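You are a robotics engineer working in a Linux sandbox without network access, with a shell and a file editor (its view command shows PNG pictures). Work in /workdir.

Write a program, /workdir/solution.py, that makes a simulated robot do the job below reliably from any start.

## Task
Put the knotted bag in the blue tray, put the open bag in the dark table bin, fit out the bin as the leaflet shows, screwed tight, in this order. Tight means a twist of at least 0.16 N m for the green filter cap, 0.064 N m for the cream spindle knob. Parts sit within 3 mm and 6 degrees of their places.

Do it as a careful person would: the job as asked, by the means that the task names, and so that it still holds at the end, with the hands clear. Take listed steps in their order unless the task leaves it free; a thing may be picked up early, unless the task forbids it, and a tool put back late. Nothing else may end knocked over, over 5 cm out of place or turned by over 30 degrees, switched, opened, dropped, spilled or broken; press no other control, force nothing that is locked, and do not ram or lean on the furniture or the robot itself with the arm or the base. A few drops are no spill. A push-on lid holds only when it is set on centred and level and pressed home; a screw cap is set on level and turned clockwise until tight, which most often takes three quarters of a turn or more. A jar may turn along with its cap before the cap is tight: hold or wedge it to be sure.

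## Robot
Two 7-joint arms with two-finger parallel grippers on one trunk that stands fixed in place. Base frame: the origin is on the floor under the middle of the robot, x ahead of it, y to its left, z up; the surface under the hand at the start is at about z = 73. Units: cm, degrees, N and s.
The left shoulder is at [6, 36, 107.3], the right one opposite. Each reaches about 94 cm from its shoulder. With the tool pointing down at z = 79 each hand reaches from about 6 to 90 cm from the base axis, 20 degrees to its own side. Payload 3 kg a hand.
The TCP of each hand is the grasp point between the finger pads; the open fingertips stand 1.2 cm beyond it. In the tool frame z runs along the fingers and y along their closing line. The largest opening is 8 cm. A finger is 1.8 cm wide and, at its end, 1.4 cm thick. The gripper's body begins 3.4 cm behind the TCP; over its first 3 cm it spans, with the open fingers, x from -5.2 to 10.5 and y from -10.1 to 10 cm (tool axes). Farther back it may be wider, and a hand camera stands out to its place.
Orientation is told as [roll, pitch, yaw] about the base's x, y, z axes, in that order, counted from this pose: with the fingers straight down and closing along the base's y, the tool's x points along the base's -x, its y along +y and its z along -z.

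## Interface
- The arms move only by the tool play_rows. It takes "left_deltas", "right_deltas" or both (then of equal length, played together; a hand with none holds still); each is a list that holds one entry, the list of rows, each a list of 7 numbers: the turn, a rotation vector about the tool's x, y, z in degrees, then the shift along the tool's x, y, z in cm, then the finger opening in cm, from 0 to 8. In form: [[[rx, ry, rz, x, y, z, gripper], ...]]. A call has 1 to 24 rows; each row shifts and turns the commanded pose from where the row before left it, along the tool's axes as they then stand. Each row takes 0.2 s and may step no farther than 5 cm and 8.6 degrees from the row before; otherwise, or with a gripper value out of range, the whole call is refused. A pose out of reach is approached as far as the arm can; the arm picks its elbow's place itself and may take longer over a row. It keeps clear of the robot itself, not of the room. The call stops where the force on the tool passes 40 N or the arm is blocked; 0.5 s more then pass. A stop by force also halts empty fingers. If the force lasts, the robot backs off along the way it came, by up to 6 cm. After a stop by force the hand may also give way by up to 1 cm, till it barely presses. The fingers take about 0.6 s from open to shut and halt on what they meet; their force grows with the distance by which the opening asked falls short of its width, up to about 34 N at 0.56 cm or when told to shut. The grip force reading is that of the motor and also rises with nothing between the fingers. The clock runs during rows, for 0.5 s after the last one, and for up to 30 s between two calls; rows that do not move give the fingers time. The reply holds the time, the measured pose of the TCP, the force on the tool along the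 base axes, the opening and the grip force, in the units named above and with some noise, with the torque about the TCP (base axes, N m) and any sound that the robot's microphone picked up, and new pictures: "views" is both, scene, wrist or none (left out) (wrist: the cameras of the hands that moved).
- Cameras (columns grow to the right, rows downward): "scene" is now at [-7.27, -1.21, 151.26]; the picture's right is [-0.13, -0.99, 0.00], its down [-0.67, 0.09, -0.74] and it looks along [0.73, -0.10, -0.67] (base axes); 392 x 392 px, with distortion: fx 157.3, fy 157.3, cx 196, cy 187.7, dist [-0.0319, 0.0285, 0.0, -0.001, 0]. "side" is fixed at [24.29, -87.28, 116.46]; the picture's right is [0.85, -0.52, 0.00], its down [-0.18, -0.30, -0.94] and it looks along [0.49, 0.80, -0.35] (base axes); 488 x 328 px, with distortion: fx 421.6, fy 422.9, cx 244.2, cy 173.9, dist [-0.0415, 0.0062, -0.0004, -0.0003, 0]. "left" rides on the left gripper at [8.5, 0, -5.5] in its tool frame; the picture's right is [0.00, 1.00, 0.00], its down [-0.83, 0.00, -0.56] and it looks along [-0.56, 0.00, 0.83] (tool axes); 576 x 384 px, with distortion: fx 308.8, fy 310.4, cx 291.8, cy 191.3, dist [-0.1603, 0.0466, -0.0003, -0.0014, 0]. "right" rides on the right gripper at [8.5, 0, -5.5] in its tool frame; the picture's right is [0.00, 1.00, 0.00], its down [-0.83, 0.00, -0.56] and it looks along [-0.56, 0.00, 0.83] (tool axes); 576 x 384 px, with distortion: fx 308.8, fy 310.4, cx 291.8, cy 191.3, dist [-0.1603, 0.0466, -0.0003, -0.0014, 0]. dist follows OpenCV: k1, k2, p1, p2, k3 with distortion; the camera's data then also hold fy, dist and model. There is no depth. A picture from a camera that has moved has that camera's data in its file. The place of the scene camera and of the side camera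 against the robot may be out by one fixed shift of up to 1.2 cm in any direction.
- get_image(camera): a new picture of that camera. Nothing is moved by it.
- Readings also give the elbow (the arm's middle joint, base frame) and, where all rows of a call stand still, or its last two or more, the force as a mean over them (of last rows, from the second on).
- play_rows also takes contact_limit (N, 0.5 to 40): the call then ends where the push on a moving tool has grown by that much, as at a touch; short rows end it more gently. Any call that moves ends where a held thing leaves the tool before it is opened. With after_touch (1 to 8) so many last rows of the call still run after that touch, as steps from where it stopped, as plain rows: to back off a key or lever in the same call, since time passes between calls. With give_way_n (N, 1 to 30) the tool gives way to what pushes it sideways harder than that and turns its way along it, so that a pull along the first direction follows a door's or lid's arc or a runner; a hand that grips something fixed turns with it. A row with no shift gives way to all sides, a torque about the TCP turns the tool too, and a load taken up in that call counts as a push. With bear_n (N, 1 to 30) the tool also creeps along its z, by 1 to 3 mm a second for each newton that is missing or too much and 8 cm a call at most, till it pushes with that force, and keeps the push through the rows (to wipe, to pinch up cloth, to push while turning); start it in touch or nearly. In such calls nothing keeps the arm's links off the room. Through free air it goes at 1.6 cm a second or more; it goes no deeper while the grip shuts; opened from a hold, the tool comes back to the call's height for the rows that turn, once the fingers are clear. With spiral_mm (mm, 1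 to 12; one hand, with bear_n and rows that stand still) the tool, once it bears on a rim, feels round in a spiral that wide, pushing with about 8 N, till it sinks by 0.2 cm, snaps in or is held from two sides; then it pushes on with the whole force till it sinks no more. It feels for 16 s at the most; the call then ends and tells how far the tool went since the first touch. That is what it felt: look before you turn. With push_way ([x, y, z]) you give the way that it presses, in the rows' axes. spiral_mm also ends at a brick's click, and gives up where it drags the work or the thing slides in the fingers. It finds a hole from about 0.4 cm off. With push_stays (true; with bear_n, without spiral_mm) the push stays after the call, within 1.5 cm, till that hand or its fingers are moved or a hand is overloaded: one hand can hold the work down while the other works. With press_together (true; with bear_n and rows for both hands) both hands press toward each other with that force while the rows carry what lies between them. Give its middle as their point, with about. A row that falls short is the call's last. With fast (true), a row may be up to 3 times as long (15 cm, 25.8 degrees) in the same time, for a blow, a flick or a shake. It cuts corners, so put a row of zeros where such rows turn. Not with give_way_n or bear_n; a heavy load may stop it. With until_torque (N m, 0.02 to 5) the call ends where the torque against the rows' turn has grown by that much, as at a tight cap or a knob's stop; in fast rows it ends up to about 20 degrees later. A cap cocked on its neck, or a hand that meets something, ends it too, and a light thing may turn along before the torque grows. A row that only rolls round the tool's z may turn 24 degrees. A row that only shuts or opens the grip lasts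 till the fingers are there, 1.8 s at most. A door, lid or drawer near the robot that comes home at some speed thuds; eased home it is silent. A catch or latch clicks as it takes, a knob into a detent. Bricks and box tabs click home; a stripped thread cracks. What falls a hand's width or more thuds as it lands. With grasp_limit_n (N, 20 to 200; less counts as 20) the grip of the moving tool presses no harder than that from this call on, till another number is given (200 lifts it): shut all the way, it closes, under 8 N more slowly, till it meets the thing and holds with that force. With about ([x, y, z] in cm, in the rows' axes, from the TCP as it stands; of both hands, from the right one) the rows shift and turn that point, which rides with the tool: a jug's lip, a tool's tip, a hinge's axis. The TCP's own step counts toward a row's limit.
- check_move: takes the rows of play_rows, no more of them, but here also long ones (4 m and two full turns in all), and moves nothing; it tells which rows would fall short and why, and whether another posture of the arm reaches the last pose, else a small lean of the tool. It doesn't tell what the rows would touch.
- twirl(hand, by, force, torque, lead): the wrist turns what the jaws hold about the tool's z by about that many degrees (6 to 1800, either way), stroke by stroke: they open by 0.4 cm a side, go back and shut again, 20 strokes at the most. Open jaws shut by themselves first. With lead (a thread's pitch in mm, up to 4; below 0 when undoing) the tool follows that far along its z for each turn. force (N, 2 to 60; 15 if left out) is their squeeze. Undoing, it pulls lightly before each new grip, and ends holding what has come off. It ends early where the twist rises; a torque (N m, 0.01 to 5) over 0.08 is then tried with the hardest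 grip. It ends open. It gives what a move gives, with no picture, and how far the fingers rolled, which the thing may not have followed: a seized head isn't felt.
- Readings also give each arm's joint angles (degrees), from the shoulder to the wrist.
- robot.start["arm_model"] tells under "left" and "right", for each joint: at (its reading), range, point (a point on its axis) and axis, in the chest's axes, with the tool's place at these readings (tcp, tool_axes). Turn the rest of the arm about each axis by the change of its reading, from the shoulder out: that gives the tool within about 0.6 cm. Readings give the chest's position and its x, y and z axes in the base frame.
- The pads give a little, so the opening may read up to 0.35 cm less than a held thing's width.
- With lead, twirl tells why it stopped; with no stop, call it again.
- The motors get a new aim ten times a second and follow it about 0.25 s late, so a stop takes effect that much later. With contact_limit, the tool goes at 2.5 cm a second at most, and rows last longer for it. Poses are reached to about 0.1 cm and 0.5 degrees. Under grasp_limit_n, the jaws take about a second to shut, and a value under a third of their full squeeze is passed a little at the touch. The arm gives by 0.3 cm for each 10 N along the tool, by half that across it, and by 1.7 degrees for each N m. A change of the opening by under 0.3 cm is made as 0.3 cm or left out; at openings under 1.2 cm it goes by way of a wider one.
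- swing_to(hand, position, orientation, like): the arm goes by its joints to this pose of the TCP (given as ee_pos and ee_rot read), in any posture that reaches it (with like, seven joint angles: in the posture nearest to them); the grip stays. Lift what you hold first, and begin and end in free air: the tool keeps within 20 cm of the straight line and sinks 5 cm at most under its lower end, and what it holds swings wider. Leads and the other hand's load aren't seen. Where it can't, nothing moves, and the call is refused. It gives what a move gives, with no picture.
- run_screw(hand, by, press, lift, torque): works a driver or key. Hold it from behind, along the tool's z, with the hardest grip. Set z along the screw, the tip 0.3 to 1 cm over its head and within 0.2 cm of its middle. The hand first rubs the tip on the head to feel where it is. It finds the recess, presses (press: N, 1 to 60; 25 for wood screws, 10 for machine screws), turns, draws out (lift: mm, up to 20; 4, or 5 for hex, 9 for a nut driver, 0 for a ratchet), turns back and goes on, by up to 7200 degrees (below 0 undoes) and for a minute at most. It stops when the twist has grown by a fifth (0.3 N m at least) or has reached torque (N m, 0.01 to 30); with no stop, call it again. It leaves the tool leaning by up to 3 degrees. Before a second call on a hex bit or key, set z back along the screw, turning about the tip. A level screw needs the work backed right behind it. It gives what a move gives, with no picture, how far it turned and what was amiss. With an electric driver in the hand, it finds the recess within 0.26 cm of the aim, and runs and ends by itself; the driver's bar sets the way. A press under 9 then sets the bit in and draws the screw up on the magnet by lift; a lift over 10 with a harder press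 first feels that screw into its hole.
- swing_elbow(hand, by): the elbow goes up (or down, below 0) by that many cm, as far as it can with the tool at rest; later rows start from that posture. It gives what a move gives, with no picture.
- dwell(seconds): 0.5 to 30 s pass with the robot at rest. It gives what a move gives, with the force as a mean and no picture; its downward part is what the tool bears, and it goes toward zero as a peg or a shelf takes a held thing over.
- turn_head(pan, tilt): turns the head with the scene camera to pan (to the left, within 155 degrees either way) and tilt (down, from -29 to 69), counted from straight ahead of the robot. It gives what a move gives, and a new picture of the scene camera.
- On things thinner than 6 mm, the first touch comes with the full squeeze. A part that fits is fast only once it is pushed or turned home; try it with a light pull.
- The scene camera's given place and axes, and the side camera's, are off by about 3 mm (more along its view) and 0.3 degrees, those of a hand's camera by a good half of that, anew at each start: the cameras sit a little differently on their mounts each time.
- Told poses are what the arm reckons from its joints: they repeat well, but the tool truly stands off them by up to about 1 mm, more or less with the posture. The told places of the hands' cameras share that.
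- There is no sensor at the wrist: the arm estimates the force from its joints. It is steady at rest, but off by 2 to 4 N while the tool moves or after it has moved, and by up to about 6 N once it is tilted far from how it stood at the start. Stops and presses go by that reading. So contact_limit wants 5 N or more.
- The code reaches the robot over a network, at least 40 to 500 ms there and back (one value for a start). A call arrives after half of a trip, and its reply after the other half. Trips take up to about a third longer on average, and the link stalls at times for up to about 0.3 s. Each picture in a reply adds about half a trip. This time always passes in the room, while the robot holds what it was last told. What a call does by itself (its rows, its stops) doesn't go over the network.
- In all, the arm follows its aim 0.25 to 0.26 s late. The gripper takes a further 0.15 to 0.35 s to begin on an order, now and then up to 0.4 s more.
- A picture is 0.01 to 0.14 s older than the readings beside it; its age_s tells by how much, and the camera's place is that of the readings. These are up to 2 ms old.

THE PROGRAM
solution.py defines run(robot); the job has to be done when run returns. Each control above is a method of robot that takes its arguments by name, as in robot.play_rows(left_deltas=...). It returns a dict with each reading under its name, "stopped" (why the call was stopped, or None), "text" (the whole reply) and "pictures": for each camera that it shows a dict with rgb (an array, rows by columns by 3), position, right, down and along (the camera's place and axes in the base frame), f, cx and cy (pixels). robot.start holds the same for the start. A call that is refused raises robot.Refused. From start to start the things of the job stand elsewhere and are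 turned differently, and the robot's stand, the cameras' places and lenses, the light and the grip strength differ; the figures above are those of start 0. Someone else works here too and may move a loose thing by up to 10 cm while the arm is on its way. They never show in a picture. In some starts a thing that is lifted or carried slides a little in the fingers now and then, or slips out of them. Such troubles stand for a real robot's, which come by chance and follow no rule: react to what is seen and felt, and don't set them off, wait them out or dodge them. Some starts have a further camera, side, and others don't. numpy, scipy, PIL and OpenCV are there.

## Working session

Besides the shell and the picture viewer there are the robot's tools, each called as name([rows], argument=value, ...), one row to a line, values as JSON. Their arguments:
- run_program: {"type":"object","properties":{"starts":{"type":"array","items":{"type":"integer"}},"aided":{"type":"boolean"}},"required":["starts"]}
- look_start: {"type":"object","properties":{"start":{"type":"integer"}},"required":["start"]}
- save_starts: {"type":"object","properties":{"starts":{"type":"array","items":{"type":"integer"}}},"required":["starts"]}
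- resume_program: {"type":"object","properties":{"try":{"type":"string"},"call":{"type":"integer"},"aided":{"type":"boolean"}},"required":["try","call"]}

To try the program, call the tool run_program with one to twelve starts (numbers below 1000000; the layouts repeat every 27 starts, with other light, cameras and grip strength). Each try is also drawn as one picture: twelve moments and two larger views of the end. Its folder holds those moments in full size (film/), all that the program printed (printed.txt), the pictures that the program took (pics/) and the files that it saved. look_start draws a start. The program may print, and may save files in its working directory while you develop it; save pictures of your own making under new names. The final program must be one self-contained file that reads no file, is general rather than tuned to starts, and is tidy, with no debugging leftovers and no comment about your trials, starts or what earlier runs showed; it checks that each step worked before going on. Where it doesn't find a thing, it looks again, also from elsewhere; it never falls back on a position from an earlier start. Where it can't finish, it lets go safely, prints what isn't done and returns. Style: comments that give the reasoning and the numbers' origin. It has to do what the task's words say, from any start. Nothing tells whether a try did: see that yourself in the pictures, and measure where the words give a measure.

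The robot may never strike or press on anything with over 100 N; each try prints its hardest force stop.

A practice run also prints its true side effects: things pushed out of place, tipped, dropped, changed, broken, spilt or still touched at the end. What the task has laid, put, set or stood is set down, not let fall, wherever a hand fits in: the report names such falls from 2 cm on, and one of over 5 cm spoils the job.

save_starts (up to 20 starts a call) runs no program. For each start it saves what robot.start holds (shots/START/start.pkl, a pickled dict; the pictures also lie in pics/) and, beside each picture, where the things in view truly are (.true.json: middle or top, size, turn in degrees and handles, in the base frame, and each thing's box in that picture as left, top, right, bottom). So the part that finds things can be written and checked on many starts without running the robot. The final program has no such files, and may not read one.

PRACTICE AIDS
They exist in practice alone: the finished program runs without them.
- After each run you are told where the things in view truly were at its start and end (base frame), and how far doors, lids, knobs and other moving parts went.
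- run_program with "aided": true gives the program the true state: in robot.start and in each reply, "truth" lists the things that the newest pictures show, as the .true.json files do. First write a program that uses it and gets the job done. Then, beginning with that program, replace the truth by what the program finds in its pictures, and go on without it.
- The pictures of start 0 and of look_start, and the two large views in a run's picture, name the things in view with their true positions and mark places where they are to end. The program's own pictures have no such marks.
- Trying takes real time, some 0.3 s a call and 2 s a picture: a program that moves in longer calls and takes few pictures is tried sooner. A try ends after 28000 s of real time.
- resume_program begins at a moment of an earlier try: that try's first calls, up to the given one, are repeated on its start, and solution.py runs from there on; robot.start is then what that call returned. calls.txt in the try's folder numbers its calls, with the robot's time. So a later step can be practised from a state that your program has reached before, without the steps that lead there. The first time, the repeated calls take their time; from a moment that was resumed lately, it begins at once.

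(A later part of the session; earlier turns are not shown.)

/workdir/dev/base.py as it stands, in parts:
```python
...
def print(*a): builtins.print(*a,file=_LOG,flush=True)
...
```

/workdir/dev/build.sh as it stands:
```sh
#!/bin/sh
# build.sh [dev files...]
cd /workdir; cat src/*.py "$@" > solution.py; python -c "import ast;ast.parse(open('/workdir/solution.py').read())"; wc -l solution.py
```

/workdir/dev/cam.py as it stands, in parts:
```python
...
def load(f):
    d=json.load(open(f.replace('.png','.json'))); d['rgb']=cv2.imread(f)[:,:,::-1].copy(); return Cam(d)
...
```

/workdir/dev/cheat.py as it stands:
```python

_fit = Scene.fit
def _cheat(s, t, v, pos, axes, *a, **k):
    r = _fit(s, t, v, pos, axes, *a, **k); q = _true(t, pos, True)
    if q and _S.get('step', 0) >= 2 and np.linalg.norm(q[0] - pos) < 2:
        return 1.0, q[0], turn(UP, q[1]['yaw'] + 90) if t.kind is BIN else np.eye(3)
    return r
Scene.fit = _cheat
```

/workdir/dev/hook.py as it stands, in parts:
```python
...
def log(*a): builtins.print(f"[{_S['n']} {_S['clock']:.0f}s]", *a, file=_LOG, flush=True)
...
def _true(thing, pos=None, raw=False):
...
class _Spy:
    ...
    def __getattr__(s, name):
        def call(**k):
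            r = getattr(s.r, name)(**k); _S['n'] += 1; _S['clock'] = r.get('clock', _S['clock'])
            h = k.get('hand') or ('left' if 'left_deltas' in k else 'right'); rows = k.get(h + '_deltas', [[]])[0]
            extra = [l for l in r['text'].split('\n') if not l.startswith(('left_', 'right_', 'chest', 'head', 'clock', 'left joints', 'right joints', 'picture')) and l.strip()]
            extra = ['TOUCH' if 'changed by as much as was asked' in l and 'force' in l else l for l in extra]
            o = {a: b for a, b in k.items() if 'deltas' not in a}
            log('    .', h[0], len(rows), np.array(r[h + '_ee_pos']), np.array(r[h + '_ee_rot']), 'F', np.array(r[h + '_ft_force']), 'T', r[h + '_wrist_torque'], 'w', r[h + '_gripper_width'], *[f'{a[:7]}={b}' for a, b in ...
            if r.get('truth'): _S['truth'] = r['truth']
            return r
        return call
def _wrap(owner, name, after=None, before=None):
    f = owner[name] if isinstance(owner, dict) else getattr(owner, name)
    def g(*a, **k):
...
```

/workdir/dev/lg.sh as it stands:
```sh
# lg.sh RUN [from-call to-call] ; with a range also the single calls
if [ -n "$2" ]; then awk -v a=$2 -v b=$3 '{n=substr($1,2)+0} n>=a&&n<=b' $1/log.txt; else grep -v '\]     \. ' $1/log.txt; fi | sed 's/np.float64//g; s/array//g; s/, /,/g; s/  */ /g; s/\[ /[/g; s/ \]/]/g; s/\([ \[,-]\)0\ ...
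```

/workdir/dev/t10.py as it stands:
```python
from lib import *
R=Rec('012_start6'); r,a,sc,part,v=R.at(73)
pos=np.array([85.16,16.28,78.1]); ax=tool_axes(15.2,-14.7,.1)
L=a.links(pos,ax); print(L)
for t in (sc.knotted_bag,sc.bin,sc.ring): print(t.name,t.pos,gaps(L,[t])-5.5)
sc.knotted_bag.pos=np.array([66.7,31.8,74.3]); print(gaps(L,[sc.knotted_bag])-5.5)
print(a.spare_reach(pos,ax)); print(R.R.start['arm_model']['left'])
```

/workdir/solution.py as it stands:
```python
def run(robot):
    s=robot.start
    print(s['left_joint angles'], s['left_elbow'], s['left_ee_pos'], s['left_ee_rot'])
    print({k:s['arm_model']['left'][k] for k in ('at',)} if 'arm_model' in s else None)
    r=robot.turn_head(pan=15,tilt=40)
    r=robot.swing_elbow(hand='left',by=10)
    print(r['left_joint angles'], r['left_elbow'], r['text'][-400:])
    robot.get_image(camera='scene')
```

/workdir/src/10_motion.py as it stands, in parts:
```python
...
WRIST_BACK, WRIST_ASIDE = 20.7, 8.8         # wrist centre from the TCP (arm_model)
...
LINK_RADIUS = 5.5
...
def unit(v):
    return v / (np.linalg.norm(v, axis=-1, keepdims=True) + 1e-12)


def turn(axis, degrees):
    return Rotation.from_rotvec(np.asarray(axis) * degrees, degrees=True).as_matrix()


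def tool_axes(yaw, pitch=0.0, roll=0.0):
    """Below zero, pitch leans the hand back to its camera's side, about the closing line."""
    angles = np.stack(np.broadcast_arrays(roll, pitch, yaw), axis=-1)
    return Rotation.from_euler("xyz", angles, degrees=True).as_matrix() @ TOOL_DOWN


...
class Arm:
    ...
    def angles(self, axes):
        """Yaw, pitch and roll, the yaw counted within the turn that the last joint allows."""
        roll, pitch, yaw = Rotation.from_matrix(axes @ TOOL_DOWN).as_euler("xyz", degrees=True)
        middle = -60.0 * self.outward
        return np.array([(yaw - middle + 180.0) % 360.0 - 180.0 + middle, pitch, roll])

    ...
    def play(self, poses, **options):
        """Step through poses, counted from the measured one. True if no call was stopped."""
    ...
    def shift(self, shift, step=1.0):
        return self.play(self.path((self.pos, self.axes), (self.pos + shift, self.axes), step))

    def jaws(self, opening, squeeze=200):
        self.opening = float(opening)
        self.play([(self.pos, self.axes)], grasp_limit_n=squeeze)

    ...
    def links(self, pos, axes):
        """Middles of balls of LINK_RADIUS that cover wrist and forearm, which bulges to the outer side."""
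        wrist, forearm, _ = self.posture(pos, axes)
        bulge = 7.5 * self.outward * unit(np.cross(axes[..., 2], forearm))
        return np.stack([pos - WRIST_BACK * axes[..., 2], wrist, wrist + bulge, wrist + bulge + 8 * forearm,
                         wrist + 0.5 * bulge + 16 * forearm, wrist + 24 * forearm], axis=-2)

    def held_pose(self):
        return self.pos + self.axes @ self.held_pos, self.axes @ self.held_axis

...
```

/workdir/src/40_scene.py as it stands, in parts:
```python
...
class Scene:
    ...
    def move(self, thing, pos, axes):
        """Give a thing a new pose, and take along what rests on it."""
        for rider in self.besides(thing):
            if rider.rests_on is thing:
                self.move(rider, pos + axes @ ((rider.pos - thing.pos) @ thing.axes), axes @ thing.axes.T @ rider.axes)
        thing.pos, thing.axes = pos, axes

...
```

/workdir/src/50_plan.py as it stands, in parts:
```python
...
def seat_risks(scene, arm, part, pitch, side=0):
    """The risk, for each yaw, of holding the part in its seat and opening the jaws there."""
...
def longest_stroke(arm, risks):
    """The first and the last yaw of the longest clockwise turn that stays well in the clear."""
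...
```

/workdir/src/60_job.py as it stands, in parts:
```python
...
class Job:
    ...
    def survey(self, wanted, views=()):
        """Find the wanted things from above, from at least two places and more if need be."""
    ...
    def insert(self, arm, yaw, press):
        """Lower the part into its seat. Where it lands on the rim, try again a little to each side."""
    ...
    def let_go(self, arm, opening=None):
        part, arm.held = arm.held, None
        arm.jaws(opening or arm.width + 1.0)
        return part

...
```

View /workdir/v/a.png

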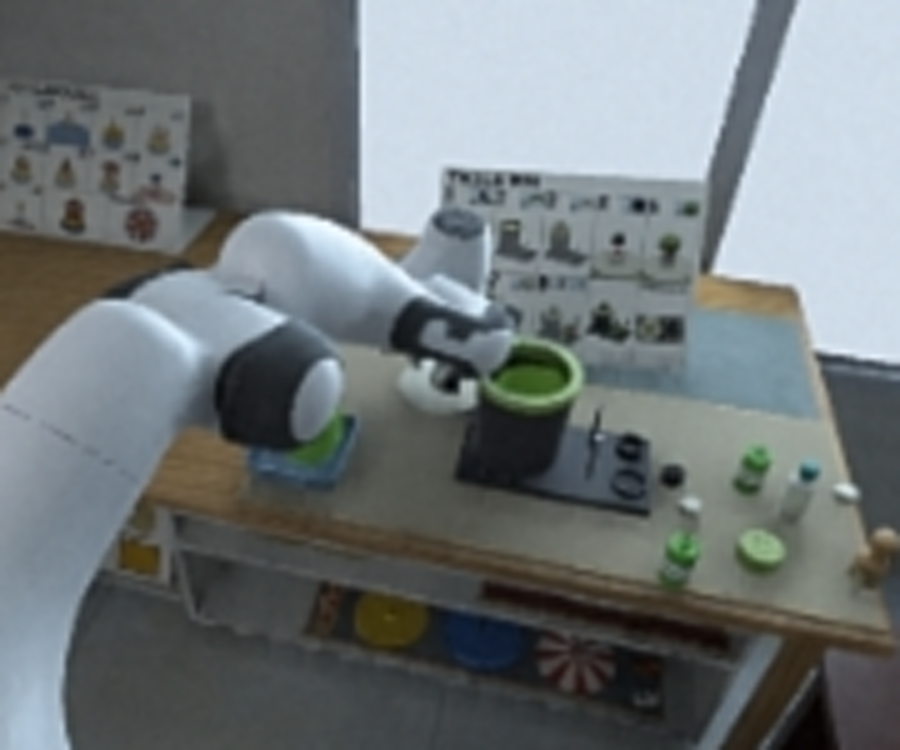

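```bash
cd /workdir && python - <<'E'
s=open('src/10_motion.py').read()
s=s.replace("which bulges to the outer side.","which in both arms bulges to the right.").replace("bulge = 7.5 * self.outward * unit(np.cross(axes[..., 2], forearm))","bulge = 7.5 * unit(np.cross(forearm, axes[..., 2]))")
s=s.replace('"""Middles of balls of LINK_RADIUS that cover wrist and forearm, which in both arms bulges to the right."""','"""Middles of balls of LINK_RADIUS that cover wrist and forearm. Both forearms bulge to the right."""')
s=s.replace("""        return np.stack([pos - WRIST_BACK * axes[..., 2], wrist, wrist + bulge, wrist + bulge + 8 * forearm,
                         wrist + 0.5 * bulge + 16 * forearm, wrist + 24 * forearm], axis=-2)""","""        balls = [wrist + out * bulge + up * forearm for out, up in ((0, 0), (0.5, 0), (1, 0), (1, 8), (0.5, 16), (0, 24))]
        return np.stack([pos - WRIST_BACK * axes[..., 2], *balls], axis=-2)""")
open('src/10_motion.py','w').write(s)
E
cd dev; python t10.py | head -9; cat t6.py; time python t6.py "[0,1,4,5,6,9,10,23]"
```

```text
[[ 80.1   14.87  98.12]
 [ 72.22  18.37  96.38]
 [ 70.88  14.92  95.8 ]
 [ 69.53  11.47  95.21]
 [ 63.21  13.15  99.82]
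 [ 58.24  18.28 105.01]
 [ 53.26  23.42 110.2 ]]
knotted bag [65.83 32.2  74.3 ] [16.32  8.95 11.36 14.16 14.04 14.42 18.1 ]
bin [73.1  3.5 73.9] [ 6.28  5.98  3.39  1.56  7.95 16.42 25.09]
# planner on all true layouts
from lib import *
import time,sys
from multiprocessing import Pool
def scene_of(T):
    sc=Scene(); T=list(T)
    for t in sc.things:
        c=[u for u in T if u.kind is t.kind]
        if c: T.remove(c[0]); t.pos,t.axes=c[0].pos,c[0].axes
    sc.knotted_bag.rests_on=sc.bin
    return sc
def one(s):
    st=pickle.load(open(f'/workdir/shots/{s}/start.pkl','rb')); j=Job(FakeRobot(st)); j.scene=sc=scene_of(true_things(truth(s))); out=f'{s}: '; t0=time.time()
    if sc.bin.pos is None: sc.bin.pos=np.r_[sc.knotted_bag.pos[:2],BOARD_Z]
    for p in sc.parts:
        if p.pos is not None:
            g=j.choose_grip(p)
            for _ in range(5):
              if p.kind is LID and (g is None or g.cost>.6):
                d=plan_drag(sc,j.arms[0],p)
                if d: p.pos=p.pos+d[1]; out+=f'DRAG{d[1][:2]}{j.arms[0].angles(d[2]).round()}'; g=j.choose_grip(p)
            out+=f'{p.name[-3:]} {g.arm.side[0]}{g.cost:.1f},{g.pitch},{g.pick_yaw:.0f},{g.put_yaw:.0f}' if g else p.name+' NONE!!!'
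            out+=f'>{longest_stroke(g.arm,seat_risks(sc,g.arm,p,g.pitch))[1]:.0f} ' if g and p.kind in TIGHT else ' '
        p.pos,p.axes,p.rests_on=p.home,np.eye(3),p.host
    return out+f'{time.time()-t0:.0f}s'
if __name__=='__main__': print('\n'.join(Pool(2).map(one,eval(sys.argv[1]))))
0: bag l0.4,-15,0,0 bag l0.7,0,35,35 ing l0.0,0,5,5 lid l0.5,-35,-60,-60 ter r0.0,0,0,0 cap r0.3,0,135,135>-2 oll r0.3,-35,60,95 oll r0.6,-25,-35,75 nob r1.1,25,130,-40>-110 nob r1.4,-25,85,110>35 ush r0.1,0,80,80 tle r0.0,0,65,65 13s
1: bag l0.3,0,0,0 bag l0.7,0,-35,-35 ing l0.0,0,10,10 lid l0.2,-25,-70,-70 ter r0.1,-10,55,50 cap r0.4,-10,35,100>-35 oll r0.3,-35,95,95 oll r0.6,-25,-35,75 nob r1.1,-25,95,115>70 nob r0.8,-25,10,110>35 ush r0.1,0,0,75 tle r0.0,0,65,65 13s
4: bag l0.3,0,0,0 bag l0.7,0,35,35 ing l0.0,0,55,55 lid l0.3,-30,-65,-65 ter r0.2,-5,-45,-25 cap r0.3,0,145,145>8 oll r0.3,-35,95,95 oll r0.6,-25,-35,75 nob r1.0,30,-75,-55>-110 nob r1.2,-30,5,110>30 ush r0.1,0,80,80 tle r0.0,0,65,65 13s
5: bag l0.3,0,0,0 bag l0.7,0,35,35 ing l0.5,5,75,75 DRAG[-5.2   2.99][-75. -15.   0.]lid l0.2,-15,-55,-55 ter r0.2,-25,30,30 cap r0.7,-30,35,85>-20 oll r0.6,-30,60,75 oll r0.8,-25,-55,75 nob r2.8,-35,90,90>65 nob r1.3,30,80,-70>-110 ush r0.1,0,80,80 tle r0.1,-15,60,60 14s
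6: bag l0.3,0,0,0 bag l0.7,0,35,35 ing l0.0,0,10,10 lid l0.3,-30,-65,-65 ter r0.2,5,75,155 cap r0.4,0,120,145>8 oll r0.3,-35,95,95 oll r0.7,-25,50,75 nob r1.0,30,-70,-55>-110 nob r0.7,-25,110,110>35 ush r0.1,0,80,80 tle r0.0,0,65,65 14s
9: bag l0.4,-15,-5,-5 bag l0.7,0,45,45 ing l0.2,10,70,70 DRAG[-2.42  1.78][ 30. -20.   0.]lid l0.6,-35,-50,-50 ter r0.1,-10,-25,-5 cap r0.4,-5,40,95>-40 oll r0.4,-35,60,90 oll r0.8,-25,-60,75 nob r1.5,-25,90,100>70 nob r0.8,-25,20,110>35 ush r0.1,0,80,80 tle r0.1,0,65,65 15s
10: bag l0.3,0,0,0 bag l0.7,0,35,35 ing l0.0,0,45,45 lid l0.3,-30,-65,-65 ter r0.0,-5,0,0 cap r0.4,-5,-25,120>-20 oll r0.3,-35,95,95 oll r1.0,-25,90,75 nob r1.0,-25,20,120>70 nob r1.2,-30,80,110>30 ush r0.1,0,45,75 tle r0.0,0,65,65 14s
23: bag l0.3,0,0,0 bag l0.7,0,35,35 ing l0.0,0,5,5 lid l0.3,-35,-60,-60 ter r0.1,0,-35,-35 cap r0.4,0,-35,140>2 oll r0.3,-35,95,95 oll r0.6,-25,-50,75 nob r0.8,25,-65,-45>-110 nob r1.3,25,70,-70>-110 ush r0.1,0,60,75 tle r0.0,0,65,65 12s
real	0m54.232s
user	1m25.434s
sys	0m20.541s
```

```bash
cd /workdir && sh dev/build.sh dev/hook.py dev/cheat.py
```

```text
1252 solution.py
```

run_program(starts=[6], aided=true)

```text
start 6: the program ran to its end; ended at 204 s after 100 calls; force stops 0; side effects: none; picture: runs/014_start6/film.png
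truly, at the start (base frame, cm): knotted bag middle [73.1, 3.5, 83.8], turned -90.0 degrees; carry tray top [65.6, 32.2, 74.3], turned -90.0 degrees; open bag middle [65.6, 18.0, 78.6]; green rim ring middle [83.6, 31.7, 75.0], turned -90.0 degrees; cream bin lid middle [85.1, 16.3, 75.7], turned -90.0 degrees; charcoal filter middle [73.9, -18.0, 75.0], turned -98.0 degrees; small bag roll middle [57.2, -17.8, 77.0], turned 140.0 degrees; small bag roll middle [75.6, -28.0, 77.0], turned -90.0 degrees; round wooden brush middle [63.3, -40.6, 77.7], turned 171.0 degrees; small scent bottle middle [71.0, -32.6, 78.8], turned -1.0 degrees; green filter cap middle [62.6, -28.0, 75.2], turned -90.0 degrees; cream spindle knob middle [68.6, -20.0, 74.8], turned -90.0 degrees; cream spindle knob middle [76.3, -40.5, 74.8], turned 57.0 degrees; blue tray middle [65.6, 32.2, 75.6], turned -90.0 degrees; dark table bin middle [73.1, -2.0, 81.2], turned -90.0 degrees; beige work board middle [74.1, -1.5, 73.4], turned -90.0 degrees
truly, at the end (base frame, cm): knotted bag middle [65.1, 32.0, 82.6], turned -90.0 degrees; carry tray top [65.6, 32.2, 74.3], turned -90.0 degrees; open bag middle [73.8, 4.5, 80.2]; green rim ring middle [73.0, 3.5, 88.8], turned -91.0 degrees; cream bin lid middle [73.0, 3.5, 91.0], turned -90.0 degrees; charcoal filter middle [73.4, -5.5, 76.6], turned -76.0 degrees; small bag roll middle [57.2, -17.8, 77.0], turned 140.0 degrees; small bag roll middle [75.6, -28.0, 77.0], turned -90.0 degrees; round wooden brush middle [63.3, -40.6, 77.7], turned 171.0 degrees; small scent bottle middle [71.0, -32.6, 78.8], turned -1.0 degrees; green filter cap middle [62.6, -28.0, 75.2], turned -90.0 degrees; cream spindle knob middle [68.6, -20.0, 74.8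], turned -90.0 degrees; cream spindle knob middle [76.3, -40.5, 74.8], turned 57.0 degrees; dark table bin middle [73.1, -2.0, 81.2], turned -90.0 degrees; beige work board middle [74.1, -1.5, 73.4], turned -90.0 degrees; leaflet middle [107.2, 1.0, 86.3], turned -82.0 degrees
CRASH
```

```bash
cd /workdir && sh dev/lg.sh runs/014_start6 74 100 | cut -c1-200; tail -5 runs/014_start6/log.txt
```

```text
[74 154s] . l 6 [85.13 16.35 77.23] [. -30.1 -65.4] F [-.7 -2. 1.9] T [.28,-.09,.09] w 6.7 contact=8.0
[75 154s] . l 1 [85.07 16.32 77.32] [.2 -29.8 -65.] F [-.8 -1.5 1.2] T [.17,-.04,.05] w 6.7
[76 156s] . l 1 [85.09 16.29 77.28] [.2 -29.9 -65.] F [-.9 -2. 1.4] T [.23,-.07,.06] w 3.85 grasp_l=200
[76 156s] insert
[76 156s] sight_seat
[77 159s] . l 9 [85.11 16.3 94.6] [.2 -29.8 -65.] F [-1. -2.4 .3] T [.31,-.06,.02] w 3.85
[78 161s] . l 10 [74.41 .75 99.28] [.2 -29.8 -65.] F [. -1.9 .8] T [.21,.18,.02] w 3.85
[79 162s] . l 1 [74.36 .7 99.28] [.2 -29.9 -65.] F [-.4 -2. .7] T [.25,.18,.0] w 3.85 views=wrist
[79 162s] held lid [1.69 . 2.93] [-.5 . -.87] -> (([1.67,. ,2.94]),([-.5 , . ,-.87]),(0.5842105263157895)) ERR [-.03 .01 -.] yaw -90.0 tilt 0
[79 162s] fit rim ring 1 merit .44 edges .50 [73.02 3.54 87.7] d [-.08 .04 .] axis [. . 1.] yaw .0 ERR [.02 .04 .] yaw -91.0 tilt 0
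[80 164s] . l 3 [72.99 3.49 94.65] [-.2 -29.7 -64.9] F [-1. -2.1 1.6] T [.25,-.03,.1] w 3.85
[81 164s] . l 1 [72.98 3.51 94.26] [-.1 -30.3 -64.9] F [-1.2 -2.4 1.9] T [.3,-.02,.15] w 3.85
[82 165s] . l 1 [72.98 3.52 94.21] [-.1 -30.3 -64.9] F [-1.1 -2.4 1.7] T [.29,-.03,.15] w 3.85 views=wrist
[82 165s] held lid [1.69 . 2.93] [-.5 . -.87] -> (([1.66,. ,2.95]),([-.5 ,-. ,-.87]),(0.5526315789473685)) ERR [-.02 . .03] yaw -90.0 tilt 0
[82 165s] fit rim ring 1 merit .38 edges .55 [73.04 3.42 87.7] d [.04 -.08 .] axis [. . 1.] yaw .0 ERR [.04 -.08 .] yaw -91.0 tilt 0
[83 166s] . l 1 [73. 3.55 93.62] [.3 -29.8 -65.1] F [-.4 -2.3 1.7] T [.2,-.01,.11] w 3.85
[84 167s] . l 1 [73.05 3.46 93.73] [-.2 -29.6 -65.4] F [-1.2 -1.6 1.4] T [.19,-.02,-.02] w 3.85
[85 168s] . l 1 [72.97 3.51 93.67] [-.1 -30.3 -64.9] F [-.7 -2.7 1.1] T [.29,-.03,-.01] w 3.85
[86 170s] . l 8 [73.05 3.5 92.58] [.1 -30.2 -65.] F [-.5 -2.2 2.7] T [.29,.0,.1] w 3.85 contact=6.0 TOUCH
[87 174s] . l 15 [73.06 3.49 92.58] [.1 -30.3 -65.] F [-.5 -2.5 2.9] T [.25,-.08,.13] w 3.85 contact=22.0 TOUCH
[88 175s] . l 1 [73. 3.51 92.51] [.1 -30.2 -65.] F [-.8 -2.3 3.1] T [.33,.03,.14] w 4.85 grasp_l=200
[88 175s] leave lid
[89 176s] . l 4 [72.99 3.51 96.55] [.1 -30.3 -65.] F [-.5 -3.6 1.4] T [.38,.07,-.07] w 4.85
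[90 177s] . l 2 [73.06 3.46 100.54] [.1 -30.2 -65.] F [-.9 -2.7 .3] T [.2,-.03,-.08] w 7.99
[91 178s] . l 1 [73.05 3.45 100.52] [.1 -30.3 -65.] F [-1.1 -2.8 .6] T [.24,-.02,-.07] w 7.99 views=wrist
[91 178s] fit lid 1 merit .41 edges .68 [72.96 3.52 89.2] d [-.04 .02 .] axis [. . 1.] yaw .0 ERR [-.04 .02 .] yaw -90.0 tilt 0
[91 178s] STEP filter
[91 178s] grip filter right [.23,10.0,.0,5.8,-100.0,-75.0] .7s
[92 183s] . l 18 [44.77 46.99 105.22] [-.2 .2 .3] F [.1 -1.7 .8] T [.19,.03,-.04] w 7.99
[93 188s] . r 15 [73.94 -17.92 87.86] [.1 10. -100.1] F [1.3 -.9 .9] T [.01,.11,.01] w 7.99
[94 189s] . r 1 [73.96 -17.83 87.88] [. 9.9 -100.1] F [1.3 -.8 1.1] T [.05,.08,.04] w 7.99 views=wrist
[94 189s] fit filter 1 merit .74 edges .77 [73.97 -18.05 73.9] d [.06 -.24 .] axis [. . 1.] yaw .0 ERR [.07 -.05 .] yaw -98.0 tilt 0
[95 194s] . r 20 [73.93 -17.94 78.12] [. 9.9 -100.1] F [1.1 .2 1.6] T [-.07,.1,.0] w 5.81 contact=8.0
[96 195s] . r 1 [73.92 -17.94 78.12] [.1 9.9 -100.1] F [1. .3 1.7] T [-.09,.12,-.04] w 5.81 views=wrist
[96 195s] fit filter 1 merit .50 edges .56 [73.95 -18. 73.9] d [.05 -. .] axis [. . 1.] yaw .0 ERR [.05 -. .] yaw -98.0 tilt 0
[96 195s] fit filter 2 merit .62 edges .66 [73.96 -18.05 73.87] d [.06 -.05 -.03] axis [. . 1.] yaw .0 ERR [.06 -.05 -.03] yaw -98.0 tilt 0
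[97 197s] . r 5 [73.93 -17.96 76.05] [.1 9.9 -100.1] F [.9 .8 1.6] T [-.1,.0,.13] w 5.81 contact=8.0
[98 199s] . r 1 [73.89 -18. 76.05] [-.4 9.9 -100.1] F [.3 .3 .8] T [-.03,.02,.03] w 2.89 grasp_l=200
[98 199s] insert
[98 199s] sight_seat
[99 202s] . r 11 [73.82 -18.01 96.91] [-.4 9.9 -100.1] F [.2 -.2 1.] T [.09,.08,-.11] w 2.92
[100 204s] . r 11 [73.42 -3.13 100.01] [.1 9.9 -81.3] F [-.3 1.6 1.3] T [-.14,-.09,.1] w .0 heard: thud stopped in row 9 (right hand): the held thing left the tool; the commanded pose is now the measu
[100 204s] TROUBLE the filter left the fingers
[100 204s] ^^^^^^^^^^
[100 204s] END cpu 27
  File "solution.py", line 140, in play
    raise Slipped(f"the {self.held.name} left the fingers")
<run_path>.Slipped: the filter left the fingers

[100 204s] END cpu 27
```

run_program(starts=[8,12], aided=true)

```text
start 8: the program ran to its end; ended at 1388 s after 926 calls; force stops 0; side effects: none; picture: runs/015_start8/film.png
truly, at the start (base frame, cm): knotted bag middle [73.1, 3.5, 83.8], turned -90.0 degrees; carry tray top [65.6, 32.2, 74.3], turned -90.0 degrees; open bag middle [65.6, 18.0, 78.6]; green rim ring middle [84.4, 34.9, 75.0], turned -152.0 degrees; cream bin lid middle [85.1, 16.3, 75.7], turned -90.0 degrees; charcoal filter middle [84.4, -14.1, 75.0], turned -80.0 degrees; small bag roll middle [58.8, -12.3, 77.0], turned -93.0 degrees; small bag roll middle [75.6, -28.0, 77.0], turned -90.0 degrees; round wooden brush middle [62.5, -21.8, 77.7], turned 14.0 degrees; small scent bottle middle [74.6, -36.0, 78.8], turned -90.0 degrees; green filter cap middle [62.6, -28.0, 75.2], turned -90.0 degrees; cream spindle knob middle [61.1, -40.4, 74.8], turned -166.0 degrees; cream spindle knob middle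 [67.1, -41.1, 74.8], turned -30.0 degrees; blue tray middle [65.6, 32.2, 75.6], turned -90.0 degrees; dark table bin middle [73.1, -2.0, 81.2], turned -90.0 degrees; beige work board middle [74.1, -1.5, 73.4], turned -90.0 degrees
truly, at the end (base frame, cm): knotted bag middle [65.8, 32.4, 82.6], turned -90.0 degrees; carry tray top [65.7, 32.2, 74.3], turned -90.0 degrees; open bag middle [74.0, 2.7, 80.3]; green rim ring middle [73.6, 3.6, 88.8], turned 133.0 degrees; cream bin lid middle [73.7, 3.6, 91.0], turned 174.0 degrees; charcoal filter middle [73.7, 3.6, 92.9], turned -169.0 degrees; small bag roll middle [76.6, -6.9, 78.6], turned -79.0 degrees; small bag roll middle [70.1, -6.7, 78.6], turned -72.0 degrees; round wooden brush middle [62.8, -21.8, 77.7], turned 2.0 degrees; small scent bottle middle [74.7, -36.0, 78.8], turned -90.0 degrees; green filter cap middle [73.7, 3.6, 93.2], turned -151.0 degrees; cream spindle knob middle [76.6, -6.8, 83.2], turned 41.0 degrees; cream spindle knob middle [70.0, -6.7, 83.1], turned 179.0 degrees; dark table bin middle [73.4, -2.0, 81.2], turned -91.0 degrees; beige work board middle [74.2, -1.5, 73.4], turned -90.0 degrees; blue tray middle [65.7, 32.2, 75.6], turned -90.0 degrees
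CRASH

start 12: the program ran to its end; ended at 1327 s after 891 calls; force stops 0; side effects: none; picture: runs/015_start12/film.png
truly, at the start (base frame, cm): knotted bag middle [73.1, 3.5, 83.8], turned -90.0 degrees; carry tray top [65.6, 32.2, 74.3], turned -90.0 degrees; open bag middle [65.6, 18.0, 78.6]; green rim ring middle [83.6, 31.7, 75.0], turned -90.0 degrees; cream bin lid middle [85.1, 16.3, 75.7], turned -90.0 degrees; charcoal filter middle [69.2, -20.6, 75.0], turned -94.0 degrees; small bag roll middle [57.5, -15.0, 77.0], turned 130.0 degrees; small bag roll middle [75.6, -28.0, 77.0], turned -90.0 degrees; round wooden brush middle [64.6, -36.0, 77.7], turned -90.0 degrees; small scent bottle middle [74.6, -36.0, 78.8], turned -90.0 degrees; green filter cap middle [62.6, -28.0, 75.2], turned -90.0 degrees; cream spindle knob middle [55.8, -37.5, 74.8], turned -67.0 degrees; cream spindle knob middle [68.6, -28.0, 74.8], turned -90.0 degrees; blue tray middle [65.6, 32.2, 75.6], turned -90.0 degrees; dark table bin middle [73.1, -2.0, 81.2], turned -90.0 degrees; beige work board middle [74.1, -1.5, 73.4], turned -90.0 degrees
truly, at the end (base frame, cm): knotted bag middle [65.4, 32.6, 82.6], turned -91.0 degrees; carry tray top [65.7, 32.2, 74.3], turned -90.0 degrees; open bag middle [73.7, 2.5, 80.3]; green rim ring middle [73.3, 3.4, 88.8], turned 166.0 degrees; cream bin lid middle [73.2, 3.3, 91.0], turned 135.0 degrees; charcoal filter middle [73.3, 3.4, 92.9], turned 132.0 degrees; small bag roll middle [69.9, -6.8, 78.6], turned 130.0 degrees; small bag roll middle [76.5, -6.7, 78.6], turned -98.0 degrees; round wooden brush middle [69.8, -12.1, 79.3], turned -70.0 degrees; small scent bottle middle [76.3,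 -12.2, 80.4], turned -90.0 degrees; green filter cap middle [73.2, 3.3, 93.2], turned -28.0 degrees; cream spindle knob middle [76.5, -6.8, 83.2], turned -129.0 degrees; cream spindle knob middle [69.9, -6.7, 83.3], turned -138.0 degrees; dark table bin middle [73.2, -2.1, 81.2], turned -91.0 degrees; beige work board middle [74.2, -1.5, 73.4], turned -90.0 degrees; leaflet middle [106.9, -1.6, 86.3], turned -91.0 degrees
```

```bash
cd /workdir; grep -E "STEP|screw|leave|insert|TROUBLE|grip " runs/015_start12/log.txt | cut -c1-120; grep -c . runs/015_start12/log.txt; grep -hE "heard|leant|slid" runs/015_start*/log.txt | cut -c1-220 | head
```

```text
[10 12s] STEP knotted bag
[10 12s]  grip knotted bag left [0.33, 0.0, 0.0, 5.8, 0.0, 0.0] 1.2s
[26 58s]  leave knotted bag
[29 61s] STEP open bag
[29 61s]  grip open bag left [0.69, 0.0, 1.0, 3.3, 30.0, 30.0] 1.0s
[45 90s]  leave open bag
[48 94s] STEP rim ring
[48 94s]  grip rim ring left [0.05, 0.0, 1.0, 4.4, 10.0, 10.0] 1.4s
[55 109s]  insert
[65 127s]  leave rim ring
[68 131s] STEP lid
[68 131s]  grip lid left [0.27, -30.0, 0.0, 6.7, -65.0, -65.0] 0.6s
[75 146s]  insert
[85 163s]  leave lid
[88 166s] STEP filter
[88 166s]  grip filter right [0.07, -5.0, 0.0, 5.8, 0.0, 0.0] 0.9s
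[95 185s]  insert
[109 205s]  leave filter
[112 209s] STEP filter cap
[112 209s]  grip filter cap right [0.34, 0.0, 0.0, 7.8, 145.0, 145.0] 1.0s
[122 229s]  insert
[134 249s]  screw
[400 654s]  leave filter cap
[403 657s] STEP bag roll
[403 657s]  grip bag roll right [0.55, -25.0, 0.0, 6.3, 110.0, 105.0] 0.4s
[410 671s]  insert
[427 700s]  leave bag roll
[430 703s] STEP bag roll
[430 703s]  grip bag roll right [0.33, -35.0, 0.0, 6.3, 85.0, 85.0] 0.6s
[436 715s]  insert
[449 739s]  leave bag roll
[452 742s] STEP spindle knob
[452 742s]  grip spindle knob right [1.01, 30.0, 0.0, 5.6, -110.0, -55.0] 0.6s
[459 762s]  insert
[470 778s]  screw
[635 993s]  leave spindle knob
[638 996s] STEP spindle knob
[638 996s]  grip spindle knob right [1.27, 25.0, 0.0, 5.6, 65.0, -70.0] 0.7s
[647 1014s]  insert
[674 1047s]  screw
[843 1246s]  leave spindle knob
[846 1250s] STEP brush
[846 1250s]  grip brush right [0.1, 0.0, 0.0, 5.7, 55.0, 75.0] 1.1s
[854 1267s]  insert
[867 1287s]  leave brush
[870 1290s] STEP scent bottle
[870 1290s]  grip scent bottle right [0.02, 0.0, 0.0, 4.9, 75.0, 75.0] 1.1s
[876 1304s]  insert
[888 1323s]  leave scent bottle
1109
```

```bash
cd /workdir && cat > dev/tq.py <<'E'
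import re,sys,numpy as np
# tq.py RUN from to : torque table per stroke
out=''
for l in open(f'/workdir/runs/{sys.argv[1]}/log.txt'):
    m=re.match(r'\[(\d+) (\d+)s\]\s+\. \w (\d+) \[(.*?)\] \[(.*?)\] F \[(.*?)\] T \[(.*?)\] w (\S+)(.*)',l)
    if not m or not int(sys.argv[2])<=int(m[1])<=int(sys.argv[3]): continue
    p,r,F=(np.array(m[i].split(),float) for i in(4,5,6)); T=np.array(m[7].split(','),float)
    if 'until' in m[9]: out+=f' {r[2]:.0f}:{T[2]*100:.0f}/{F[2]:.0f}'+('!' if 'stopped' in m[9] else '')
    elif 'grasp' in m[9]: out+=f' (w{m[8]} T{T[2]*100:.0f} z{p[2]})'+('\n' if 'x' in out[-40:] or not out.endswith('\n') and ':' in out.split('\n')[-1] else '')
print(out)
E
python dev/tq.py 015_start12 134 400 | head -7; python dev/tq.py 015_start12 470 635; sh dev/lg.sh runs/015_start12 128 140 | cut -c1-150
```

```text
 130:12/4 115:13/4 100:10/4 85:3/4 70:1/4 55:-2/3 40:8/3 25:1/2 10:0/1 -5:5/2 (w5.89 T-3 z94.02)
 (w4.86 T10 z94.04) 132:-3/4 117:-5/5 103:-2/5 88:9/4 73:2/3 58:-9/4 42:7/4 28:5/3 13:6/3 -2:1/2 (w5.85 T2 z93.96)
 (w4.9 T-2 z93.93) 132:6/4 117:10/2 103:4/0 88:15/-0 72:10/2 57:12/1 42:9/2 27:5/2 12:13/2 -3:16/2 (w5.89 T4 z94.0)
 (w4.83 T11 z93.94) 132:9/5 118:4/4 102:11/1 87:10/2 72:2/1 58:6/3 43:-6/3 27:14/4 13:18/3 -3:0/3 (w5.81 T-3 z94.01)
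 (w4.9 T10 z93.99) 132:16/4 117:11/3 102:17/4 87:-1/3 72:11/4 57:8/2 42:6/2 28:2/4 13:-8/3 -3:-2/4 (w5.89 T0 z93.97)
 (w4.9 T2 z93.99) 133:10/4 118:5/4 103:12/4 88:11/4 73:12/3 58:5/4 43:12/4 28:11/4 13:3/4 -2:17/4 (w5.89 T13 z93.97)
 (w4.83 T0 z93.98) 133:5/4 118:12/3 103:13/4 88:16/4 73:-3/4 58:4/4 43:9/3 28:8/4 13:15/4 -2:5/6 (w5.81 T2 z93.97)
 -70:22/4 -85:23/4 -100:14/5 -115:8/4 (w3.69 T3 z84.21)
 (w2.58 T20 z84.26) -70:12/4 -85:18/4 -100:17/3 -115:15/4 (w3.57 T17 z84.21)
 (w2.66 T8 z84.22) -70:18/1 -85:12/0 -100:13/2 -115:24/5 (w3.65 T21 z84.19)
 (w2.7 T23 z84.24) -70:19/5 -85:26/3 -100:12/3 -114:15/3 (w3.69 T18 z84.21)
 (w2.58 T15 z84.26) -70:15/6 -79:28/0! -94:13/-2 -109:21/-2 (w3.57 T25 z84.27)
 (w2.55 T14 z84.28) -70:22/3 -85:6/2 -100:-1/1 -115:3/2 (w3.53 T7 z84.25)
 (w2.7 T20 z84.27) -70:9/3 -85:21/1 -100:26/3 -115:3/3 (w3.69 T11 z84.28)
 (w2.66 T22 z84.26) -70:18/3 -85:23/3 -100:18/2 -115:16/2 (w3.61 T15 z84.24)
 (w2.58 T33 z84.16) -70:21/4 -85:16/3 -100:13/3 -115:18/1 (w3.57 T18 z84.13)
 (w2.7 T19 z84.17) -70:30/2 -85:24/1 -100:22/2 -115:18/2 (w3.69 T14 z84.15)
 (w2.62 T24 z84.17) -70:26/4 -85:21/3 -100:5/1 -115:34/-3! (w3.65 T27 z84.18)
 (w2.58 T25 z84.22) -70:28/2 -85:16/2 -100:42/-4! -115:8/-2 (w3.57 T2 z84.23)
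 (w2.7 T0 z84.16) -70:14/2 -85:24/3 -100:16/3 -115:16/2 (w3.69 T15 z84.13)
 (w2.66 T14 z84.15) -70:30/-0! -84:21/1 -99:27/-0 -114:33/0 (w3.61 T21 z84.13)
 (w2.58 T12 z84.17) (w3.57 T18 z84.17)
[128 240s] . r 1 [73.12 3.51 96.64] [.5 .2 145.] F [4.1 2. -1.6] T [-.27,.42,.01] w 4.86 views=wrist
[128 240s] held filter cap [.02 -. 1.75] [. . -1.] -> (([-. ,-. , 1.72]),([-.01, . ,-1.]),(0.7704918032786885)) ERR [.03 -.01 -.01] yaw -90.0 tilt 0
[128 240s] fit lid 1 merit .63 edges .78 [73.14 3.48 89.2] d [.04 -.02 .] axis [. . 1.] yaw .0 ERR [.04 -.02 .] yaw -90.0 tilt 0
[129 241s] . r 1 [73.02 3.55 96.17] [-.3 .3 145.] F [4.8 3. .1] T [-.46,.42,.05] w 4.86
[130 242s] . r 1 [73.11 3.44 96.04] [-.2 .2 145.] F [4.8 2.9 .4] T [-.44,.57,.1] w 4.86
[131 243s] . r 1 [73.13 3.55 96.16] [.5 .2 145.] F [4.5 2.6 -.4] T [-.39,.46,.04] w 4.86
[132 244s] . r 1 [73.08 3.49 96.1] [-.2 .2 145.] F [5.1 2.6 -1.4] T [-.36,.52,.0] w 4.86
[133 247s] . r 12 [73.04 3.44 94.02] [.2 .2 144.9] F [4.7 1.3 .4] T [-.17,.46,-.06] w 4.86 contact=6.0 TOUCH
[134 249s] . r 15 [73.01 3.49 94.01] [.2 .2 144.9] F [4.6 1.5 .6] T [-.22,.41,-.13] w 4.86 contact=10.0 TOUCH
[134 249s] screw
[135 250s] . r 1 [73.01 3.49 94.01] [.2 .2 144.9] F [4.6 1.6 4.7] T [-.3,.5,-.13] w 4.86
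[136 252s] . r 5 [73.05 3.52 93.99] [.1 .1 129.6] F [2.3 3.3 4.] T [-.54,.22,.12] w 4.86 until_t=0.48
[137 253s] . r 5 [73.06 3.49 93.97] [.2 .1 115.2] F [.5 1.1 4.5] T [-.37,.31,.13] w 4.86 until_t=0.48
[138 255s] . r 5 [73. 3.51 93.97] [.1 .1 99.8] F [1.8 2.6 3.8] T [-.33,.25,.1] w 4.86 until_t=0.48
[139 256s] . r 5 [73.02 3.53 93.95] [.2 . 85.1] F [3.5 .7 3.5] T [-.26,.4,.03] w 4.86 until_t=0.48
[140 258s] . r 5 [73.05 3.43 93.93] [.2 . 69.9] F [2.6 .8 3.7] T [-.21,.66,.01] w 4.86 until_t=0.48
```

```bash
cd /workdir && cat > dev/tt.py <<'E'
import pickle,sys
d=pickle.load(open(f'/workdir/runs/{sys.argv[1]}/views.pkl','rb'))
keys=set()
for r in d['rec']:
    if int(sys.argv[2])<=r['n']<=int(sys.argv[3]):
        o=f"{r['n']} "
        for t in r['truth']:
            keys|=set(t)
            if any(k in t['name'] for k in sys.argv[4:]) and 'foot_top_z' in t: o+=f"{t['name'][-4:]} {t['centre'][:2]} z{t['foot_top_z'][0]} y{t['yaw']:.0f} t{t['tilt']} | "
        print(o)
print(keys)
E
python dev/tt.py 015_start12 128 403 cap lid ring; python dev/tt.py 015_start12 465 846 knob; cat runs/015_start12/printed.txt | tail -3
```

```text
128 ring [73.1, 3.5] z87.7 y-91 t0 |  lid [73.1, 3.5] z89.2 y-90 t0 |  cap [73.1, 3.5] z94.9 y-90 t0 | 
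149 ring [73.1, 3.5] z87.7 y-91 t0 |  lid [73.1, 3.5] z89.2 y-97 t0 |  cap [73.1, 3.5] z92.1 y120 t0 | 
166 ring [73.2, 3.6] z87.7 y-91 t0 |  lid [73.1, 3.7] z89.2 y-107 t0 |  cap [73.1, 3.7] z92.0 y-29 t0 | 
182 ring [73.0, 3.4] z87.7 y-91 t0 |  lid [73.0, 3.4] z89.2 y-119 t0 |  cap [73.0, 3.4] z91.9 y-179 t0 | 
201 ring [73.0, 3.4] z87.7 y-92 t0 |  lid [73.0, 3.5] z89.2 y-171 t0 |  cap [73.0, 3.5] z91.8 y31 t0 | 
217 ring [73.2, 3.4] z87.7 y-102 t0 |  lid [73.2, 3.4] z89.2 y42 t0 |  cap [73.2, 3.4] z91.8 y-119 t0 | 
237 ring [73.0, 3.4] z87.7 y-113 t0 |  lid [72.9, 3.4] z89.2 y-106 t0 |  cap [72.9, 3.4] z91.8 y91 t0 | 
258 ring [73.1, 3.4] z87.7 y-122 t0 |  lid [73.2, 3.5] z89.2 y105 t0 |  cap [73.2, 3.5] z91.8 y-58 t0 | 
279 ring [73.1, 3.4] z87.7 y-137 t0 |  lid [73.1, 3.4] z89.2 y-45 t0 |  cap [73.1, 3.4] z91.8 y152 t0 | 
300 ring [73.1, 3.4] z87.7 y-146 t0 |  lid [73.1, 3.5] z89.2 y165 t0 |  cap [73.1, 3.5] z91.8 y2 t0 | 
321 ring [73.0, 3.4] z87.7 y-156 t0 |  lid [73.0, 3.4] z89.2 y15 t0 |  cap [73.0, 3.4] z91.8 y-148 t0 | 
340 ring [73.0, 3.4] z87.7 y-159 t0 |  lid [73.0, 3.4] z89.2 y-135 t0 |  cap [73.0, 3.4] z91.8 y62 t0 | 
361 ring [73.2, 3.5] z87.7 y-174 t0 |  lid [73.1, 3.4] z89.2 y75 t0 |  cap [73.1, 3.4] z91.8 y-88 t0 | 
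382 ring [73.0, 3.4] z87.7 y178 t0 |  lid [72.9, 3.4] z89.2 y-75 t0 |  cap [72.9, 3.4] z91.8 y122 t0 | 
398 ring [73.2, 3.5] z87.7 y166 t0 |  lid [73.2, 3.4] z89.2 y135 t0 |  cap [73.2, 3.4] z91.8 y-28 t0 | 
403 ring [73.2, 3.4] z87.7 y166 t0 |  lid [73.1, 3.4] z89.2 y135 t0 |  cap [73.1, 3.4] z91.8 y-28 t0 | 
{'name', 'corners', 'top', 'tilt', 'size', 'top_z', 'foot_top_z', 'centre', 'yaw'}
465 knob [76.4, -6.8] z84.3 y-12 t0 | knob [68.6, -28.0] z73.9 y-90 t0 | 
481 knob [76.4, -6.7] z82.5 y-72 t0 | knob [68.6, -28.0] z73.9 y-90 t0 | 
492 knob [76.4, -6.7] z82.5 y-135 t0 | knob [68.6, -28.0] z73.9 y-90 t0 | 
502 knob [76.5, -6.7] z82.4 y169 t0 | knob [68.6, -28.0] z73.9 y-90 t0 | 
512 knob [76.5, -6.7] z82.4 y109 t0 | knob [68.6, -28.0] z73.9 y-90 t0 | 
527 knob [76.5, -6.7] z82.4 y54 t0 | knob [68.6, -28.0] z73.9 y-90 t0 | 
537 knob [76.5, -6.7] z82.4 y-7 t0 | knob [68.6, -28.0] z73.9 y-90 t0 | 
548 knob [76.5, -6.7] z82.4 y-66 t0 | knob [68.6, -28.0] z73.9 y-90 t0 | 
562 knob [76.5, -6.7] z82.4 y-129 t0 | knob [68.6, -28.0] z73.9 y-90 t0 | 
572 knob [76.5, -6.7] z82.4 y173 t0 | knob [68.6, -28.0] z73.9 y-90 t0 | 
582 knob [76.4, -6.7] z82.3 y114 t0 | knob [68.6, -28.0] z73.9 y-90 t0 | 
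597 knob [76.5, -6.7] z82.3 y53 t0 | knob [68.6, -28.0] z73.9 y-90 t0 | 
610 knob [76.5, -6.7] z82.3 y-6 t0 | knob [68.6, -28.0] z73.9 y-90 t0 | 
622 knob [76.5, -6.8] z82.3 y-65 t0 | knob [68.6, -28.0] z73.9 y-90 t0 | 
633 knob [76.5, -6.8] z82.3 y-128 t0 | knob [68.6, -28.0] z73.9 y-90 t0 | 
638 knob [76.5, -6.8] z82.3 y-129 t0 | knob [68.6, -28.0] z73.9 y-90 t0 | 
643 knob [76.5, -6.8] z82.3 y-129 t0 | knob [68.6, -28.0] z73.9 y-90 t0 | 
645 knob [76.5, -6.8] z82.3 y-129 t0 | knob [68.6, -28.0] z73.9 y-90 t0 | 
650 knob [76.5, -6.8] z82.3 y-129 t0 | knob [70.3, -8.0] z89.2 y135 t0 | 
654 knob [76.5, -6.8] z82.3 y-129 t0 | knob [69.9, -6.7] z84.3 y135 t0 | 
687 knob [76.4, -6.8] z82.3 y-129 t0 | knob [69.8, -6.7] z82.5 y88 t0 | 
696 knob [76.5, -6.7] z82.3 y-129 t0 | knob [69.9, -6.7] z82.5 y42 t0 | 
708 knob [76.5, -6.7] z82.3 y-129 t0 | knob [69.9, -6.7] z82.5 y-3 t0 | 
722 knob [76.5, -6.7] z82.3 y-129 t0 | knob [69.9, -6.7] z82.4 y-48 t0 | 
736 knob [76.4, -6.8] z82.3 y-129 t0 | knob [69.8, -6.7] z82.4 y-94 t0 | 
749 knob [76.5, -6.8] z82.3 y-129 t0 | knob [69.9, -6.7] z82.4 y-138 t0 | 
760 knob [76.4, -6.8] z82.3 y-129 t0 | knob [69.8, -6.7] z82.4 y178 t0 | 
770 knob [76.5, -6.8] z82.3 y-129 t0 | knob [69.9, -6.7] z82.4 y132 t0 | 
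779 knob [76.5, -6.8] z82.3 y-129 t0 | knob [69.9, -6.7] z82.4 y87 t0 | 
793 knob [76.4, -6.8] z82.3 y-129 t0 | knob [69.8, -6.7] z82.4 y42 t0 | 
803 knob [76.5, -6.8] z82.3 y-129 t0 | knob [69.9, -6.7] z82.4 y-3 t0 | 
817 knob [76.5, -6.8] z82.3 y-129 t0 | knob [69.9, -6.7] z82.3 y-48 t0 | 
828 knob [76.5, -6.8] z82.3 y-129 t0 | knob [69.9, -6.7] z82.3 y-93 t0 | 
841 knob [76.5, -6.8] z82.3 y-129 t0 | knob [69.9, -6.7] z82.3 y-138 t0 | 
846 knob [76.5, -6.8] z82.3 y-129 t0 | knob [69.9, -6.7] z82.3 y-138 t0 | 
{'tilt', 'foot_top_z', 'top_z', 'yaw', 'centre', 'size', 'top', 'corners', 'name'}
```

```bash
cd /workdir
python - <<'E'
h=open('dev/hook.py').read()
h=h.replace("""            log('    .', h[0]""","""            if r.get('truth'): _S['truth'] = r['truth']
            if 'until_torque' in k and r.get('truth'):
                p = _S['job'].scene.parts[_S['step']]; a, b = _true(p, p.home, True), _true(p.host, None, True)
                if a and b: extra.insert(0, f"<{a[0][2]} {a[1]['yaw']:.0f} {b[1]['yaw']:.0f}>")
            log('    .', h[0]""").replace("""*extra)
            if r.get('truth'): _S['truth'] = r['truth']
""","*extra)\n")
open('dev/hook.py','w').write(h)
open('dev/x1.py','w').write('''
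def _screw(self, arm, grip):
    part, kind = arm.held, arm.held.kind
    log(' screw')
    part.pos, part.axes = arm.held_pose()[0], np.eye(3)
    centre = np.r_[part.pos[:2], arm.pos[2]]
    first, last = longest_stroke(arm, seat_risks(self.scene, arm, part, grip.pitch))
    lead, press = (0.3, 16) if kind is CAP else (0.1, 3)
    stops = 0; total = 0
    for stroke in range(60):
        arm.shift(-press * GIVE * UP)
        pos, axes = arm.pos, arm.axes
        def go(by, step, tq):
            pos, axes = arm.pos, arm.axes
            return arm.play([(pos - lead * a / 360 * UP, turn(UP, -a) @ axes) for a in np.arange(step, by + .1, step)], until_torque=tq)
        if stops >= 2:
            for k in range(8): go(3, 1, 4.0)
            stops += 1
        elif go(first - last, 6, 0.25): stops = 0
        else: stops += 1
        d = first - arm.angles(arm.axes)[0]; total += d
        centre[2] -= lead * d / 360
        log('stroke', stroke, round(total), stops)
        arm.shift(press * GIVE * UP)
        self.let_go(arm)
        if stops >= 5: return
        arm.move((centre, tool_axes(first, grip.pitch)))
        arm.jaws(0.0, 20 if stops < 4 else 200)
        arm.held = part
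    self.let_go(arm)
Job.screw = _screw
def _r(self):
    self.survey(self.scene.things)
    for i in (0, 2, 3, 5, 9): self.fit(self.scene.parts[i])
Job.run = _r
''')
E
sh dev/build.sh dev/hook.py dev/cheat.py dev/x1.py; sh dev/lg.sh runs/015_start8 | tail -22 | head -12 | cut -c1-200; grep -B3 TROUBLE runs/015_start8/log.txt | cut -c1-250
```

```text
1290 solution.py
[926 1388s] File "solution.py",line 1214,in g
 t0 = time.process_time(); r = f(*a,**k); _S['dt'] = time.process_time() - t0
 ~^^^^^^^^^
 File "solution.py",line 1089,in insert
 rim = self.sight_seat(arm,yaw)
 File "solution.py",line 1214,in g
 t0 = time.process_time(); r = f(*a,**k); _S['dt'] = time.process_time() - t0
 ~^^^^^^^^^
 File "solution.py",line 1074,in sight_seat
 self.travel(arm,pos,axes)
 ~~~~~~~~~~~^^^^^^^^^^^^^^^^
 File "solution.py",line 902,in travel
[925 1386s]  insert
[925 1386s]  sight_seat
[926 1388s]     . r 7 [ 62.59 -21.84  89.99] [ 0.1 -0.5 90.1] F [-0.5  0.8 -1.3] T [-0.15, -0.29, -0.24] w 0.0 stopped in row 6 (right hand): the held thing left the tool; the commanded pose is now the measured one
[926 1388s] TROUBLE the brush left the fingers
```

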